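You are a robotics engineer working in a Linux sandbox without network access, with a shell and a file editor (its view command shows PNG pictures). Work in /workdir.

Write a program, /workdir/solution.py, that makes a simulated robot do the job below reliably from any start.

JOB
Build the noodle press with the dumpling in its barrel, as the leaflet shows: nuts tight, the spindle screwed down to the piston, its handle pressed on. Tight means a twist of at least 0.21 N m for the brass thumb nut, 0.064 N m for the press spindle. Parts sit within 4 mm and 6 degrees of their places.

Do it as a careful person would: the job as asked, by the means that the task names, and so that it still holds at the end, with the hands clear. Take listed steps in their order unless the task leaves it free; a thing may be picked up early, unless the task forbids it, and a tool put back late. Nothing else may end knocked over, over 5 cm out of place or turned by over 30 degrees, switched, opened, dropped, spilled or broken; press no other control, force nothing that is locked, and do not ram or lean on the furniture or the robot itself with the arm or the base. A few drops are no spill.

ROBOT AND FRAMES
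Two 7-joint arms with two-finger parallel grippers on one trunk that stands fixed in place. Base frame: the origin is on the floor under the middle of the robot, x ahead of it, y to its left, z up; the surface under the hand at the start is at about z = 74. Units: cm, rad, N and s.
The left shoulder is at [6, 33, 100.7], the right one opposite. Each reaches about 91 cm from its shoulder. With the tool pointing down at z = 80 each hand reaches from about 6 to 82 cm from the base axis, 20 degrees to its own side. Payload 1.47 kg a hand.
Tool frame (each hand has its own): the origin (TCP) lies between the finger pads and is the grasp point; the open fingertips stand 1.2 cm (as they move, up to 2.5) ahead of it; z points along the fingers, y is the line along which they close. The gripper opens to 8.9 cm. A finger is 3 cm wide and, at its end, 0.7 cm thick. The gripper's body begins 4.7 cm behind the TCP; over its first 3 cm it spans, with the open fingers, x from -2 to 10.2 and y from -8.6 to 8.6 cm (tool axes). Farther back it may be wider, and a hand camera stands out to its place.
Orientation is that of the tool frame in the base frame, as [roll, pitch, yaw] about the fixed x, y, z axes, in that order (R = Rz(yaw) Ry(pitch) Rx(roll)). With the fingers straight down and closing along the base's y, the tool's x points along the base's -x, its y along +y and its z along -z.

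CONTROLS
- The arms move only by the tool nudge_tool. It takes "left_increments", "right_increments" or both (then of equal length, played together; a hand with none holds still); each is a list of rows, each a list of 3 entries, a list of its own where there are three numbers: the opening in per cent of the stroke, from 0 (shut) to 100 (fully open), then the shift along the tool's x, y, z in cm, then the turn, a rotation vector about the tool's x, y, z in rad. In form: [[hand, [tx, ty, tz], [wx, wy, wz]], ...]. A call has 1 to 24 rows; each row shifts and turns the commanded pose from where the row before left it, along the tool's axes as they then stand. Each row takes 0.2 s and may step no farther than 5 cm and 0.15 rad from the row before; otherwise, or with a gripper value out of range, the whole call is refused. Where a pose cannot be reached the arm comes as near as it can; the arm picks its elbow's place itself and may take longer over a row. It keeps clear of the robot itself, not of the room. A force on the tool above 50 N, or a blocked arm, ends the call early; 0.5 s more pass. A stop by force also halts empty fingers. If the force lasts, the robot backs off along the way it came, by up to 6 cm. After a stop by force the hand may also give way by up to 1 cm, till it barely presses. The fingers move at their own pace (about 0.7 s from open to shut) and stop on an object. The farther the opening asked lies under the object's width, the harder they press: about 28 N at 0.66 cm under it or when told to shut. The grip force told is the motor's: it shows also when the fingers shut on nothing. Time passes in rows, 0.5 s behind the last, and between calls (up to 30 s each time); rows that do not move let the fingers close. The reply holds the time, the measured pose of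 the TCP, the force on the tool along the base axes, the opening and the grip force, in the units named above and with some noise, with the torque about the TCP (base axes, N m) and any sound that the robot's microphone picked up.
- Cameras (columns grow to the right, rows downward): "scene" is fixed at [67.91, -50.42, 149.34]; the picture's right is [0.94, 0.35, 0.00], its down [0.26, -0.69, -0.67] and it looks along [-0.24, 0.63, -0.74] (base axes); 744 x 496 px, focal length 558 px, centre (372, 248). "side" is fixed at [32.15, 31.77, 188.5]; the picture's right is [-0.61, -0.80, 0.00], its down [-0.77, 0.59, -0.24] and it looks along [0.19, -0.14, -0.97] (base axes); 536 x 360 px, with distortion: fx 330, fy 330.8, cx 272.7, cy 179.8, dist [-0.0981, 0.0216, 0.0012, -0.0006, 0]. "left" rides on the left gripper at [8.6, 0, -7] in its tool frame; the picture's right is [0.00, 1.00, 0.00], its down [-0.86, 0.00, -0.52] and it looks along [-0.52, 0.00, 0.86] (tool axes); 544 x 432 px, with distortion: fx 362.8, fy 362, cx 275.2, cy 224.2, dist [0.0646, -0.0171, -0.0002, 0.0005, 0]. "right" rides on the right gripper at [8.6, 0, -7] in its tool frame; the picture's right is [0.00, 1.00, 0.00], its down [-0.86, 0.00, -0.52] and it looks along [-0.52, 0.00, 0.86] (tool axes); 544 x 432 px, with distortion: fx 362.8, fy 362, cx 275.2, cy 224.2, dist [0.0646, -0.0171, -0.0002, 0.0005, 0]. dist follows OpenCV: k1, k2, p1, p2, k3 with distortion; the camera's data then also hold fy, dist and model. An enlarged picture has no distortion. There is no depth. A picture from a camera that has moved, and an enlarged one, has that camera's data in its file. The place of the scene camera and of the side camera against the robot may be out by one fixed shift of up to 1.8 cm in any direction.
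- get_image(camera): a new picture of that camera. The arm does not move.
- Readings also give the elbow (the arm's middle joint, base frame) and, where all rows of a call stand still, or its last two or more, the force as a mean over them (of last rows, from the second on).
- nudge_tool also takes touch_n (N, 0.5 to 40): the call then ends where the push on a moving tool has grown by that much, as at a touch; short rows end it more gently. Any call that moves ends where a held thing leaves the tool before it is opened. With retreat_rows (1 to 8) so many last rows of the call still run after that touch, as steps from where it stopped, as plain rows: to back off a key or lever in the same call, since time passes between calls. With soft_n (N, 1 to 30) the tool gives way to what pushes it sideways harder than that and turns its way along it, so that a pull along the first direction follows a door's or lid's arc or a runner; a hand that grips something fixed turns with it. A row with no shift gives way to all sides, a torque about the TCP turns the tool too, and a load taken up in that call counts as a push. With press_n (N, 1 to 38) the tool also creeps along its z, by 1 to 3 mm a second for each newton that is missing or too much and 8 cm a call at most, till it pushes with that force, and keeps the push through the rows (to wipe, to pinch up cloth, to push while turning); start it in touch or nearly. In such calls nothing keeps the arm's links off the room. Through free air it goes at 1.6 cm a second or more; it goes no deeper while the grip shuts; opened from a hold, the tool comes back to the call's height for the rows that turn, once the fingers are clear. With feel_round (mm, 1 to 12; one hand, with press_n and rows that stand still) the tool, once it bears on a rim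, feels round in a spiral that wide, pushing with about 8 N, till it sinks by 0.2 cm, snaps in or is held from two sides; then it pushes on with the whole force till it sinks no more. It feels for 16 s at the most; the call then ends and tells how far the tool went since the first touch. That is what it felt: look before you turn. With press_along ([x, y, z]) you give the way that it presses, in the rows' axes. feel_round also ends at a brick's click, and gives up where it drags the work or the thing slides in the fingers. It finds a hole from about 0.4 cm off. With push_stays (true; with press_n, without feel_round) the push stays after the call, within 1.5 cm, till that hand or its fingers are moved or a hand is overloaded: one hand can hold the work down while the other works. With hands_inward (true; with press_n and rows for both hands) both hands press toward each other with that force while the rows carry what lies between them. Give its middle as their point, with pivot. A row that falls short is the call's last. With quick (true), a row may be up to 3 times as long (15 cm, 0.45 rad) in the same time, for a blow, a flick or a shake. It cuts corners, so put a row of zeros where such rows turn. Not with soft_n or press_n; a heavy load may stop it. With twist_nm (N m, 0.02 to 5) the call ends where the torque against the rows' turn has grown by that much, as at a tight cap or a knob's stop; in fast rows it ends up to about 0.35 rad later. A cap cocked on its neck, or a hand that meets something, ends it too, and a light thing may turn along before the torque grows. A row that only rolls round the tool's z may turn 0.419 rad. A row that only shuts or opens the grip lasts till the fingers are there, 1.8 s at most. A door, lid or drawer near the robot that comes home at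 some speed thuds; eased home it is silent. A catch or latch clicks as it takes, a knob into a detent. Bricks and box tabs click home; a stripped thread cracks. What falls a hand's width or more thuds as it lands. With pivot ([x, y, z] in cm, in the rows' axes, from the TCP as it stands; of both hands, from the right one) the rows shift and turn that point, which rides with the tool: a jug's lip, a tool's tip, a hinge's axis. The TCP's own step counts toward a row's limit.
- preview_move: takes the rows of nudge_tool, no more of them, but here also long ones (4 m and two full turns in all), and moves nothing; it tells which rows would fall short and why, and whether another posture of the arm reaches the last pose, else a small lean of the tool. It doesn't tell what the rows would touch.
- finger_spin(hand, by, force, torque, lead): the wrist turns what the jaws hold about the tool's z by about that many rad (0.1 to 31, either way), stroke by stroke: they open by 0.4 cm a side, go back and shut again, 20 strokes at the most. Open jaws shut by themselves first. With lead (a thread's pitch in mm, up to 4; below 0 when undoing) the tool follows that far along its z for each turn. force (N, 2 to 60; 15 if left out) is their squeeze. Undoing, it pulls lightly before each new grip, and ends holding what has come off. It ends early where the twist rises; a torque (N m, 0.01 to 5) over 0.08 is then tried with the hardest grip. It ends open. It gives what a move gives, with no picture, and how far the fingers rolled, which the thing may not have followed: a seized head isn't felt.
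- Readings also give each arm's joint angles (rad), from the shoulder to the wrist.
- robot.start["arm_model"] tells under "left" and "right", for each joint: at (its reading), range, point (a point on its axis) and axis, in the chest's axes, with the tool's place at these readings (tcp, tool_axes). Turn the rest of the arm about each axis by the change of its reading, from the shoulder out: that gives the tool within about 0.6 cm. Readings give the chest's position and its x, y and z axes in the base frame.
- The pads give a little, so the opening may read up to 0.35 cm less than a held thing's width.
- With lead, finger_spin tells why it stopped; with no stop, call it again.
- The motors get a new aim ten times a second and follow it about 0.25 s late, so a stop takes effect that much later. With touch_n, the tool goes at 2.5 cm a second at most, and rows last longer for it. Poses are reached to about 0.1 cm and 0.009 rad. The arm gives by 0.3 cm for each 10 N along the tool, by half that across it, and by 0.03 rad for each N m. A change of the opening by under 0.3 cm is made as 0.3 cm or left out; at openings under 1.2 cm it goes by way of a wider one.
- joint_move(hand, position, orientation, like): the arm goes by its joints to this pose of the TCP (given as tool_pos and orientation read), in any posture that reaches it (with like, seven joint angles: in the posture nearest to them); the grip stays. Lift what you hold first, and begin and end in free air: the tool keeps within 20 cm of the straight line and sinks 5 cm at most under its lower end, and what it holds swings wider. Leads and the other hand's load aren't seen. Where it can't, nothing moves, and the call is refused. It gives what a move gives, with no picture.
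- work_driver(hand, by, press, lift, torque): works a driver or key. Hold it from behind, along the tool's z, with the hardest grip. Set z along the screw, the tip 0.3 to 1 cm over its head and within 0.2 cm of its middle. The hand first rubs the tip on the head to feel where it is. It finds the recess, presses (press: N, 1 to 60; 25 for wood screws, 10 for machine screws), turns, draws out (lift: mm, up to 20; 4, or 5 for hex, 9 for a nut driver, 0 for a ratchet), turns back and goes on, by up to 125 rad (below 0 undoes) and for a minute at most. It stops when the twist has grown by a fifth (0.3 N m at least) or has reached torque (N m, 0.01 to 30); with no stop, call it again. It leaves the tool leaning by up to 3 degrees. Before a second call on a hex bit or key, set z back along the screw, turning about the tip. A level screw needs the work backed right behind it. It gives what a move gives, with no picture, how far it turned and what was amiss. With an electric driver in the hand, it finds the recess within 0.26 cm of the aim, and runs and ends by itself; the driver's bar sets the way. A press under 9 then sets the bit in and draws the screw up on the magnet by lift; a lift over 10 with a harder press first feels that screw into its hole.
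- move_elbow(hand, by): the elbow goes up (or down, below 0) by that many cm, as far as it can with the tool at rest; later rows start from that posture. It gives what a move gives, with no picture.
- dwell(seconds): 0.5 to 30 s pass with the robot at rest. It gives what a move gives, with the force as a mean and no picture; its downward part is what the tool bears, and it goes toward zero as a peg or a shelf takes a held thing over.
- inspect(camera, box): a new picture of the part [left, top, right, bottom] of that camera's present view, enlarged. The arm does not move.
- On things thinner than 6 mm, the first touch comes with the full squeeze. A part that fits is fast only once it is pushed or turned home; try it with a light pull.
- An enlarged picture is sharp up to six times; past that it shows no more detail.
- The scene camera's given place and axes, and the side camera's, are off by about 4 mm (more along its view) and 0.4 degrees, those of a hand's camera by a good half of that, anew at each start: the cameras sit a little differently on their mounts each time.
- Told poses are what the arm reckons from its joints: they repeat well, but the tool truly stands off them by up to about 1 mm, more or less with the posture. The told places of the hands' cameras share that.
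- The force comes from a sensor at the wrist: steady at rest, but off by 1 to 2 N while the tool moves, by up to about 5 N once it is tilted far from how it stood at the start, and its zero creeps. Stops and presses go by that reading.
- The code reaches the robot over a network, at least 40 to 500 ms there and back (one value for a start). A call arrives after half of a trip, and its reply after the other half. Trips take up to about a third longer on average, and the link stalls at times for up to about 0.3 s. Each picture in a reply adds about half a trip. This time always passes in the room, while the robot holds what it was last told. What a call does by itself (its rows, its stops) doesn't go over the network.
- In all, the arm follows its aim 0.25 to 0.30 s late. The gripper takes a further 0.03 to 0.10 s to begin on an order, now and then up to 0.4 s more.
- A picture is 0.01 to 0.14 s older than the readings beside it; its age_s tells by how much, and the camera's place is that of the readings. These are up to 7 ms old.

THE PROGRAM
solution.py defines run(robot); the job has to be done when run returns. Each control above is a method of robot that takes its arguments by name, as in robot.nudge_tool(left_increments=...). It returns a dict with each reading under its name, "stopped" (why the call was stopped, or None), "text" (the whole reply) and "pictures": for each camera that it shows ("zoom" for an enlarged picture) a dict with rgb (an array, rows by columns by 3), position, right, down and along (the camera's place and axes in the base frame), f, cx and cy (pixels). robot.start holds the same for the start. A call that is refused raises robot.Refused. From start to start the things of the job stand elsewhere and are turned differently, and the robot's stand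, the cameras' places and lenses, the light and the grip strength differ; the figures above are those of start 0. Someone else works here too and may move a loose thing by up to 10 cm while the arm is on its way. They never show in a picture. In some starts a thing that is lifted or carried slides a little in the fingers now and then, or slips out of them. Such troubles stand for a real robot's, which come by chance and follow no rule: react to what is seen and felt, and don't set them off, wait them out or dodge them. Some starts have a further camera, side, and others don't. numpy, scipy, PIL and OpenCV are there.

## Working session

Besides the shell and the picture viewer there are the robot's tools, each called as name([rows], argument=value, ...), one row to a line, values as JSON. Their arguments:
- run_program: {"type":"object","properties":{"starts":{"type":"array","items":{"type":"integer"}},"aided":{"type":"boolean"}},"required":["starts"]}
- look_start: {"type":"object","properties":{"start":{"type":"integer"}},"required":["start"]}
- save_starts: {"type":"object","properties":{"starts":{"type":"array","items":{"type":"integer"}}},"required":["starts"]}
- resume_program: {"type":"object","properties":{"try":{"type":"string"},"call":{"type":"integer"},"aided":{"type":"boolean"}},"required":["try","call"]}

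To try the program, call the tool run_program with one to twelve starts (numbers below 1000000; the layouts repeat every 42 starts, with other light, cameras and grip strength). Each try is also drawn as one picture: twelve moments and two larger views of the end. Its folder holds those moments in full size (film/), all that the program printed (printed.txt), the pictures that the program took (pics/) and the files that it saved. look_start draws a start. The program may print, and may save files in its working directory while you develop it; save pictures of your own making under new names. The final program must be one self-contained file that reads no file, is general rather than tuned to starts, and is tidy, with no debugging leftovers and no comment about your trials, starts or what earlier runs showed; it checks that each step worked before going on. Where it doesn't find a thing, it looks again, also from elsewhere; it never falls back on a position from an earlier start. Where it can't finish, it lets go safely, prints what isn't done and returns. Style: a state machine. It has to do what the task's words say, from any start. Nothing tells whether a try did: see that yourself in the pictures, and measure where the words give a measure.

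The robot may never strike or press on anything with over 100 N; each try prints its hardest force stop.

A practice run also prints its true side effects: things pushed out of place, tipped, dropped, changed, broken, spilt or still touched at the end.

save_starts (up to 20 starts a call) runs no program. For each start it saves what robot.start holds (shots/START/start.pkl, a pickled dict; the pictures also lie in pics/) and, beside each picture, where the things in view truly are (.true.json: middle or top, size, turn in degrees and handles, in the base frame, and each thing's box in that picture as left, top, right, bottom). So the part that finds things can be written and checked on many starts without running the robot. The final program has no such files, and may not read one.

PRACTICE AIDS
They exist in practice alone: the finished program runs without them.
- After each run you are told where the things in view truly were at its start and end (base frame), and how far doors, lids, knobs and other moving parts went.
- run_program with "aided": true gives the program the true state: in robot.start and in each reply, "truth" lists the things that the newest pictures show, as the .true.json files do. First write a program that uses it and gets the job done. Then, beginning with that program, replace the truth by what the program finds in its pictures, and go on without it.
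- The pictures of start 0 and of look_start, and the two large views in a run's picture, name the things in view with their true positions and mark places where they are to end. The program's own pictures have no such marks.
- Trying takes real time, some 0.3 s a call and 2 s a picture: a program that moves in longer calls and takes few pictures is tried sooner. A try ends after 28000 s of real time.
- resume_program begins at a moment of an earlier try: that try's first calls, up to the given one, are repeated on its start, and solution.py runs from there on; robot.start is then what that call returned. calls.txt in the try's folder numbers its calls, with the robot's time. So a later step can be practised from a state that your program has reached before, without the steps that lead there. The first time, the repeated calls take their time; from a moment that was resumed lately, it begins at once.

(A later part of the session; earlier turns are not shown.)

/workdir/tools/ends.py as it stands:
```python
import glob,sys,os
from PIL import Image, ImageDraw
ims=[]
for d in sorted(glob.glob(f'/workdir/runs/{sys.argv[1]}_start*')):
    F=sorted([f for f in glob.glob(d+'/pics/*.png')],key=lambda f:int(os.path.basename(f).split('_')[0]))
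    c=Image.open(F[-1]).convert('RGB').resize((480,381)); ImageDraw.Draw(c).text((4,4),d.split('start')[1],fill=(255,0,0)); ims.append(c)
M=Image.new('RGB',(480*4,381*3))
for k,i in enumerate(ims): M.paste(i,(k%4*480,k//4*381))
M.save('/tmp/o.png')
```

```bash
cd /workdir && cat src/b_parts.py; cat dev/x8.py; cat dev/x10.py; cat dev/z_debug.py
```

```text
# ------------------------------------------------------------------------------- parts

TABLE = 74.0        # height of the table's top
TRAY = 74.4         # height of the trays' floors
RIM = 75.4          # height of the trays' rims
LEG_CIRCLE = 7.2    # from the press's axis to its legs
DISH_WALL = 0.64    # how far from its axis the fingers lie on the dish's wall
CORNERS = [polar(LEG_CIRCLE, k * THIRD) for k in range(3)]


def tube(radius, z0, z1, **rest):
    return Prism([(z0, radius), (z1, radius)], **rest)


def square(side):
    return [polar(side / math.sqrt(2), (k + 0.5) * math.pi / 2) for k in range(4)]


SHAPES = {
    "foot": Shape(
        Prism([(0, 9.8), (1.0, 9.8), (1.4, 9.3)]), tube(4.8, 1.4, 1.7), tube(4.42, 1.6, 1.7, hole=True),
        *[tube(1.4, 1.4, 3.2, corners=[c]) for c in CORNERS],
        *[tube(0, 0.5, 3.2, corners=square(1.02), pose=upright(c, heading(c)), hole=True) for c in CORNERS],
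        period=THIRD),
    "dish": Shape(Prism([(0, 4.2), (1.7, 5.2)]), Prism([(0.25, 4.0), (1.7, 5.05)], hole=True)),
    "leg": Shape(
        tube(0, 0, 1.7, corners=square(1.0)), tube(0.83, 1.7, 7.68), Prism([(7.68, 0.39), (19.9, 0.39)])),
    "plate": Shape(
        tube(1.6, 0, 0.8, corners=CORNERS), tube(3.07, 0, 0.8, hole=True),
        *[tube(0.44, 0, 0.8, corners=[c], hole=True) for c in CORNERS], period=THIRD),
    "cup": Shape(tube(3.01, 0, 2.38), tube(3.49, 0.8, 1.0), tube(2.74, 0.42, 2.38, hole=True)),
    "barrel": Shape(tube(2.68, 0, 6.18), tube(2.39, 0, 6.18, hole=True)),
    "dumpling": Shape(
        Prism([(0, 1.3), (0.1, 1.7), (0.4, 2.0), (0.8, 2.1), (2.6, 2.1), (3.0, 2.0), (3.3, 1.7), (3.4, 1.3)]),
        smooth=True),
    "piston": Shape(tube(2.3, 0, 1.2), tube(0.79, 1.2, 5.15)),
    "sleeve": Shape(tube(0.79, 0, 9.48), tube(0.44, 0, 9.48, hole=True)),
    "yoke": Shape(
        *[tube(1.25, 0, 0.8, corners=[(0, 0, 0), c]) for c in CORNERS], tube(1.68, 0, 1.95),
        tube(0.7, 0, 1.95, hole=True), *[tube(0.44, 0, 0.8, corners=[c], hole=True) for c in CORNERS],
        period=THIRD),
    "nut": Shape(tube(0.75, 0, 0.42), tube(1.35, 0.42, 1.38), tube(0.44, 0, 1.38, hole=True)),
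    "spindle": Shape(tube(0.65, 0, 6.05), tube(1.46, 6.05, 7.25), tube(0.49, 7.25, 8.5)),
    "handle": Shape(
        tube(1.08, 0, 2.47),
        *[tube(radius, start, end, pose=Pose(1.75 * UP, rot([side * math.pi / 2, 0, 0])))
          for side in (-1, 1) for radius, start, end in ((0.37, 0.5, 3.1), (0.78, 3.0, 7.5))],
        period=math.pi),
    "holder": Shape(tube(1.3, 0, 2.0)),
    "pin": Shape(tube(0.4, 0, 2.0)),
}
STANDS = {"leg": "holder", "spindle": "holder", "sleeve": "pin"}    # what keeps the slim parts upright on the tray


@dataclass(eq=False)
class Body:
    """A part and where it is believed to be."""
    kind: str
    pose: Pose

    @property
    def shape(self):
        return SHAPES[self.kind]

    @property
    def middle(self):
        return self.pose(self.shape.middle)

    @property
    def top(self):
        return self.pose(self.shape.height * UP)

    @property
    def skin(self):
        return self.pose(self.shape.skin)

    @property
    def is_toppled(self):
        return self.pose.tilt > 0.8


@dataclass
class Thread:
    home: float     # height of the part's underside above the table when it is tight
    pitch: float
    tight: float    # the least twist that it has to take


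@dataclass
class Step:
    """One picture of the leaflet."""
    kind: str
    guide: str              # the part that it goes on or in
    seat: float             # height of its underside above the table where it is let go
    entry: float            # how far it slides along its guide on the way there
    width: float            # between the pads
    opening: float          # of the fingers as they come and go
    tips: float             # height of the lowest fingertip above its underside
    leans: tuple = (0,)     # of the hand that holds it, in degrees
    pushes: tuple = (8, 8)  # the forces that seat it, tried in turn; none: it is left to slide in
    squeeze: float = 0.0    # the opening asked as the fingers close
    count: int = 1
    thread: Thread = None
    probes: tuple = ()      # flat spots beside its place, on which its lower end can be felt
    falls: tuple = ()       # the tilts, in degrees, at which it may lie after a fall

    @property
    def overlap(self):
        """How far the fingers reach down the part, and so how far it can slide in them."""
        return SHAPES[self.kind].height - self.tips

    @property
    def back(self):
        """How far along its axis the hand comes in on the part."""
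        return self.overlap + 2.5

    @property
    def sag(self):
        """The extra room that is kept under a slim part, which may have slid unseen."""
        return 2.0 if self.kind in STANDS else 0.0


LEAFLET = [
    Step("dish", "foot", 1.4, 0.6, 0.5, 1.6, 1.06, (1, -1), pushes=(4, 4)),
    Step("leg", "foot", 1.5, 1.7, 0.8, 5.5, 13.7, (0, 15, 30, 40), pushes=(4, 4, 14), count=3,
         probes=((0, 3, -0.1), (0, -3, -0.1))),
    Step("plate", "leg", 9.2, 12.2, 2.54, 3.5, 0.15),
    Step("cup", "plate", 9.2, 0.8, 6.04, 7.8, 1.15, (0, 15, -15), falls=(109, 180)),
    Step("barrel", "cup", 9.6, 2.0, 5.35, 7.3, 3.2, (0, 15, -15, 30)),
    Step("dumpling", "barrel", 14.2, 1.6, 4.2, 5.8, 1.8, (0, 15, -15, 30), pushes=(), squeeze=3.72,
         falls=(90,)),
    Step("piston", "barrel", 13.0, 2.8, 1.6, 3.5, 3.1, (0, 15, -15, 25), pushes=(3, 3), falls=(111,)),
    Step("sleeve", "leg", 10.0, 11.4, 1.58, 3.5, 5.3, (0, 15, 30, 40), count=3),
    Step("yoke", "leg", 19.5, 1.9, 3.38, 5.0, 0.95, (0, 8, -8)),
    Step("nut", "leg", 21.04, 0.4, 2.77, 4.4, 0.3, (0, 10, -10, 20), pushes=(4, 4), count=3,
         thread=Thread(20.3, 0.125, 0.21), falls=(90, 180)),
    Step("spindle", "yoke", 20.35, 1.15, 2.89, 4.6, 4.1, (0, 15, 30, 40), pushes=(4, 4),
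         thread=Thread(18.2, 0.35, 0.064), probes=[polar(3.2, k * THIRD, -0.05) for k in range(3)]),
    Step("handle", "spindle", 25.5, 1.2, 2.2, 4.0, 0.9, (0, 10, -10, 20, -20), pushes=(19, 19)),
]
STEPS = {step.kind: step for step in LEAFLET}

def experiment(job):
    import json
    arm, step, link = job.arm, job.step, job.link
    rng = np.random.default_rng(int(link.reply['clock'] * 1000))
    out = open('exp.txt', 'w')
    def truth():
        T = link.reply.get('truth', [])
        f = [t for t in T if t['name'].endswith('foot')]
        if not f: return None
        f = f[0]; near = [t for t in T if t['name'].split()[-1] in ('dish', 'leg') and np.hypot(*(np.array(t['centre']) - f['centre'])[:2]) < 10]
        near.sort(key=lambda t: t['name'])
        return [round(link.reply['clock'], 1)] + [[*t['centre'], t['yaw'], t['tilt']] for t in [f] + near]
    def fpose(T): return upright([*T[1][:2], 74], rad(T[1][3]))
    link.call('get_image', camera='scene'); T0 = truth()
    F0, seat0 = fpose(T0), arm.pose
    tip0 = tip = arm.load.pose.p.copy(); arm.load = None
    try:
      for k in range(97):
        v = k % 4; rec = dict(k=k, v=v, lean=job.plan.take.lean)
        if k:
            T = truth()
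            if not T or len(T) < 4: link.call('get_image', camera='scene'); T = truth()
            if len(T) < 4 or T[3][4] > 3 or T[1][4] > 0: break
            M = fpose(T) @ F0.inverse(); seat = M @ seat0; tip = M(tip0); near = seat @ Pose(-step.back * UP)
            arm.follow([*arm.between(arm.pose, near), *arm.between(near, seat, 2.5), seat, seat])
            arm.grip(0)
            if arm.width < 0.5: break
            seat = arm.pose
            d = np.r_[rng.normal(0, 0.05, 2), 0]; r = rng.normal(0, [0.005, 0.005, 0.02]); rec['d'], rec['r'] = d.round(2).tolist(), (r * 57.3).round(1).tolist()
            goal = Pose(tip + d, rot(r)) @ Pose(-tip) @ seat
            arm.follow([seat + 0.9 * UP, goal + 0.9 * UP, goal + 0.3 * UP]); rec['stop'] = arm.creep(-1.0 * UP, 4, 0.1)
            rec['dz'] = round(arm.pose.p[2] - seat.p[2], 2)
        rec['f0'], rec['t0'], rec['T0'] = arm.reading('ft_force'), arm.reading('ft_torque'), truth()
        here, axis = arm.pose, upright(tip)
        def turned(a, dz): return axis @ upright(dz * UP, a) @ axis.inverse() @ here
        if v == 0: way = [turned(0, -0.2), turned(0.1, -0.2), turned(0.1, -0.2), turned(0.055, -0.2)]
        if v == 1: way = [turned(0.1, 0), turned(0.1, 0), turned(0.055, 0)]
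        if v == 2: way = [turned(0.1, -0.1), turned(0.1, -0.1)]
        if v == 3: way = [turned(0, -0.3), turned(0, -0.6)]
        arm.follow(way + way[-1:] * 2)
        rec['f'], rec['t'] = arm.reading('ft_force'), arm.reading('ft_torque')
        S = [truth()]
        arm.asked = 5.5
        arm.follow([arm.pose, arm.pose, *arm.between(arm.pose, arm.pose @ Pose(-step.back * UP), 2.5)]); S.append(truth())
        for _ in range(12):
            if S[-1] and S[-2] and S[-1][1:3] == S[-2][1:3]: break
            link.call('dwell', seconds=0.5); S.append(truth())
        rec['S'] = S
        print(json.dumps(rec), file=out, flush=True)
    except Trouble as e: print(e)
    print('cycles', k, 'clock', link.reply['clock'])

def experiment(job):
    import json
    arm, step, link = job.arm, job.step, job.link
    rng = np.random.default_rng(int(link.reply['clock'] * 1000))
    out = open('exp.txt', 'w')
    def truth():
        T = link.reply.get('truth', [])
        f = [t for t in T if t['name'].endswith('foot')]
        if not f: return None
        f = f[0]; near = [t for t in T if t['name'].split()[-1] in ('dish', 'leg')]
        near.sort(key=lambda t: t['name'])
        return [round(link.reply['clock'], 1)] + [[*t['centre'], t['yaw'], t['tilt']] for t in [f] + near] + [arm.reading('ft_force') + arm.reading('ft_torque') + [arm.width, link.reply['stopped']]]
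    def fpose(T): return upright([*T[1][:2], 74], rad(T[1][3]))
    def moved(a, b): return a and b and (np.abs(np.array(a[1][:2]) - b[1][:2]).max() > 0.15 or abs(a[1][3] - b[1][3]) > 1)
    link.call('get_image', camera='scene'); T0 = truth()
    F0, seat0 = fpose(T0), arm.pose
    tip0 = tip = arm.load.pose.p.copy(); arm.load = None
    try:
      for k in range(75):
        v = k % 2; rec = dict(k=k, v=v, lean=job.plan.take.lean)
        if k:
            T = truth()
            if not T or len(T) < 7: link.call('get_image', camera='scene'); T = truth()
            if len(T) < 7 or max(t[4] for t in T[3:6]) > 3 or T[1][4] > 0: print('bad', T); break
            M = fpose(T) @ F0.inverse(); seat = M @ seat0; tip = M(tip0); near = seat @ Pose(-step.back * UP)
            arm.follow([*arm.between(arm.pose, near), *arm.between(near, seat, 2.5), seat, seat])
            arm.grip(0)
            if arm.width < 0.5: print('empty'); break
            seat = arm.pose
            d = np.r_[rng.normal(0, 0.04, 2), 0]; r = rng.normal(0, [0.005, 0.005, 0.02]); rec['d'], rec['r'] = d.round(2).tolist(), (r * 57.3).round(1).tolist()
            goal = Pose(tip + d, rot(r)) @ Pose(-tip) @ seat
            arm.follow([seat + 0.9 * UP, goal + 0.9 * UP, goal + 0.3 * UP]); rec['stop'] = arm.creep(-1.4 * UP, 10, 0.12)
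        S, tags = [truth()], 's'
        for again in range(3):
            arm.grip(1.25); S.append(truth()); tags += 'c'
            if v and moved(S[-2], S[-1]):
                arm.grip(0); S.append(truth()); tags += 'G'
                for _ in range(5):
                    link.call('dwell', seconds=0.5); S.append(truth()); tags += 'g'
                    if not moved(S[-2], S[-1]): break
            else: break
        for _ in range(6):
            link.call('dwell', seconds=0.5); S.append(truth()); tags += 'd'
            if not moved(S[-2], S[-1]): break
        arm.asked = 5.5
        arm.follow([arm.pose, arm.pose, *arm.between(arm.pose, arm.pose @ Pose(-step.back * UP), 2.5)]); S.append(truth()); tags += 'o'
        for _ in range(12):
            if not moved(S[-2], S[-1]): break
            link.call('dwell', seconds=0.5); S.append(truth()); tags += 'w'
        rec['S'], rec['tags'] = S, tags
        print(json.dumps(rec), file=out, flush=True)
    except Trouble as e: print(e)
    print('cycles', k, 'clock', link.reply['clock'])


# ======================= development wrapper =======================
import io, pickle, base64, time, traceback, zlib
np.set_printoptions(suppress=True, precision=2, linewidth=200)
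_G = globals()
class _P(pickle.Pickler):
    def persistent_id(s, o):
        if isinstance(o, type) and _G.get(o.__name__) is o and o is not Rotation: return ('c', o.__name__)
        if isinstance(o, Link): return ('l', 0)
        if isinstance(o, np.ndarray) and o.size > 200000: return ('n', 0)
        if isinstance(o, Step): return ('s', o.kind)
def _dumps(o):
    b = io.BytesIO(); _P(b).dump(o); return b.getvalue()
def _loads(b, link):
    class U(pickle.Unpickler):
        def persistent_load(s, i): return _G[i[1]] if i[0] == 'c' else link if i[0] == 'l' else None if i[0] == 'n' else STEPS[i[1]]
    return U(io.BytesIO(b)).load()
_D = dict(n=0, job=None, state=None, snaps=[], looks=[], log=None, pics=0, truth=[])
def _log(*a):
    if _D['log'] is None: _D['log'] = open('log.txt', 'w')
    print(*a, file=_D['log'], flush=True)
_call0 = Link.call
def _call(self, control, **k):
    try: r = _call0(self, control, **k)
    finally: _D['n'] += 1
    hand = k.get('hand') or k.get('camera') or ('left' if 'left_increments' in k else 'right' if 'right_increments' in k else (_D['job'].arm.hand if _D['job'].arm else 'left'))
    opts = {a: (np.round(b, 2).tolist() if not isinstance(b, (str, bool)) else b) for a, b in k.items() if 'incre' not in a and a not in ('hand', 'camera', 'press_along', 'like', 'orientation', 'position')}
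    rows = k.get(hand + '_increments')
    extra = [l for l in r['text'].split('\n') if not l.startswith(('clock', 'left_', 'right_', 'chest', 'left joints', 'right joints', 'picture'))]
    if hand in ('left', 'right'):
        g = lambda n: np.array(r[f'{hand}_{n}'])
        _log(f"   #{_D['n']} [{r['clock']:.1f}] {hand[0].upper()} {control[:5]} {len(rows) if rows else ''} {opts or ''} p{g('tool_pos')} f{g('ft_force')} t{g('ft_torque')} w{g('width')} g{g('gripper_force')} q{g('joint angles')[[2,3,6]]}", ' | '.join(extra)[:200] if control != 'get_image' else '')
    if control == 'get_image': _D['pics'] += 1; _D['truth'] = r.get('truth', [])
    return r
Link.call = _call
_look0 = Arm.look
def _look(self):
    v = _look0(self); job = _D['job']
    _D['looks'].append(dict(n=_D['n'], pic=_D['pics'], hand=self.hand, state=_D['state'].name, job=zlib.compress(_dumps(job)), p=self.pose.p, R=self.pose.R, width=self.width, truth=_D['truth']))
    if job.todo and _D['state'].name != 'SURVEY':
        for t in _D['truth']:
            if t['name'].endswith(job.step.kind) and job.part and norm(np.array(t['centre']) - job.part.middle) < 6:
                _log('      TRUE', t['name'], t['centre'], t['yaw'], t['tilt'], t['foot_top_z'])
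    return v
Arm.look = _look
_fit0 = fit
def fit(views, groups, reach, others=(), mount_play=np.zeros(6)):
    before = [g.bodies[0].pose for g in groups]
    x = _fit0(views, groups, reach, others, mount_play)
    if _D['state'].name not in ('SURVEY', 'SEARCH') and not _D.get('quiet'):
        for g, b in zip(groups, before):
            o = g.bodies[0]; l = likeness(views, g.bodies, others)
            _log(f"      fit {o.kind}{'+' if len(g.bodies) > 1 else ''} d{o.pose.p - b.p} r{rotvec(o.pose.R @ b.R.T) * 57.3} -> {o.pose.p} top {o.top} yaw {o.pose.yaw * 57.3:.1f} like {l if l is None else round(l, 2)}")
    return x
_track0 = track
def track(views, bodies, *a):
    b = bodies[0].pose; _D['quiet'] = True
    l = _track0(views, bodies, *a); _D['quiet'] = False; o = bodies[0]
    _log(f"      track {o.kind}{'+' if len(bodies) > 1 else ''} d{o.pose.p - b.p} r{rotvec(o.pose.R @ b.R.T) * 57.3} -> {o.pose.p} yaw {o.pose.yaw * 57.3:.1f} like {l:.2f}")
    if norm(o.pose.p - b.p) > 0.5: _log(f"  jump {o.kind} {o.pose.p - b.p} in {_D['state'].name} (call {_D['n']})")
    return l
_enter0 = Job.enter
def _save():
    pickle.dump(dict(snaps=_D['snaps'], looks=_D['looks']), open('state.pkl', 'wb'))
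def _enter(self, state):
    _D['state'] = state
    _D['snaps'].append((_D['n'], state.name, self.todo[0].kind if self.todo else '', zlib.compress(_dumps(self))))
    if STOP and state.name == STOP[0] and len(self.todo) <= STOP[1] and 'experiment' in _G: experiment(self); return State.END
    if STOP and state.name == STOP[0] and len(self.todo) <= STOP[1]: return State.FINISH if STOP[0] != 'FINISH' else State.END
    p = self.plan
    _log(f"{state.name} {self.todo[0].kind if self.todo else ''} call {_D['n']} t {self.link.reply['clock']:.0f}", f"{p.arm.hand} lean {p.take.lean} facing {p.take.facing*57.3:.0f}->{p.put.facing*57.3:.0f} {'relay' if p.spot else ''}" if state.name == 'REACH' else '')
    try:
        nxt = _enter0(self, state)
    except Trouble as e:
        _log('TROUBLE', e); print(f"  (call {_D['n']}, {state.name})"); _D['troubles'] = _D.get('troubles', 0) + 1
        if _D['troubles'] > MAXTROUBLE: return State.END
        raise
    finally:
        _save()
    if state.name == 'SURVEY':
        _log('mounts', [a.mount.round(3).tolist() for a in self.arms])
        for b in self.scene.loose + self.scene.press: _log('   ', b.kind, b.pose.p, round(b.pose.yaw * 57.3, 1))
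    if state.name == 'SEAT':
        _log(f'      gap {self.gap():.2f}')
        if _D['n'] - _D['snaps'][-1][0] > 5: print(f"  long seat {self.step.kind} (call {_D['n']})")
    return nxt
Job.enter = _enter
def run(robot):
    try:
        if RESUME:
            link = Link(robot); n, state, blob = RESUME
            job = _loads(zlib.decompress(base64.b64decode(blob)), link); _D['n'] = n; _D['job'] = job; _D['state'] = State[state]
            if 'experiment' in _G: return experiment(job)
            job.run(State[state])
        else:
            _D['job'] = job = Job(robot); job.run()
        print('clock', job.link.reply['clock'], 'calls', _D['n'], 'left to do', len(job.todo))
    except Exception:
        print(traceback.format_exc()); _log(traceback.format_exc())
```

```bash
cd /workdir && PYTHONPATH=tools python3 tools/ends.py 066; cat tools/ex45.py; cat tools/build.py
```

```text
import json,glob,sys,numpy as np
from collections import defaultdict
st=defaultdict(lambda:[0,0,0,0])
for f in sorted(glob.glob(f'/workdir/runs/{sys.argv[1]}_*/exp.txt')):
    R=[json.loads(l) for l in open(f)]
    for r in R:
        S=[s for s in r['S'] if s]
        if len(S)<2: continue
        a=S[0]; path=sum(np.hypot(*(np.array(x[1][:2])-y[1][:2])) for x,y in zip(S,S[1:])); d=np.hypot(*(np.array(S[-1][1][:2])-a[1][:2]))
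        v=r['v']; st[v][0]+=1; st[v][1]+=d>0.12; st[v][2]+=d>0.5; st[v][3]+=len(S)>4
        if d>0.25: print(f.split('/')[-2],r['k'],'v',v,'lean',r.get('lean'),f'd {d:.1f} n {len(S)}','f',r.get('f'),'t',r.get('t'),'legs',[[round((x[3]-a[1][3]+15)%30-15),x[4]] for x in a[3:]],'->',[[round((x[3]-S[-1][1][3]+15)%30-15),x[4]] for x in S[-1][3:]])
print(dict(st))
"""build.py [final] [resume=RUN:CALL[:STATE]] [stop=STATE:N] [max=N] [exp=FILE]"""
import sys,glob,pickle,base64
a=dict(x.split('=') if '=' in x else (x,1) for x in sys.argv[1:])
s=''.join(open(f).read() for f in sorted(glob.glob('/workdir/src/[a-y]_*.py')))
if 'final' not in a:
    res=None
    if 'resume' in a:
        run,call,*st=a['resume'].split(':'); d=f'/workdir/runs/{run}'
        sn=[x for x in pickle.load(open(d+'/state.pkl','rb'))['snaps'] if x[0]==int(call) and (not st or x[1]==st[0])][0]
        res=(sn[0],sn[1],base64.b64encode(sn[3]).decode()); print('resume',d,sn[:3])
    stop=(a['stop'].split(':')[0],int(a['stop'].split(':')[1])) if 'stop' in a else None
    s+=f"\nRESUME={res!r}\nSTOP={stop!r}\nMAXTROUBLE={int(a.get('max',99))}\n"+open('/workdir/dev/z_debug.py').read()
    if 'exp' in a: s+=open(a['exp']).read()
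open('/workdir/solution.py','w').write(s); compile(s,'s','exec'); print(len(s.split('\n')),'lines')
```

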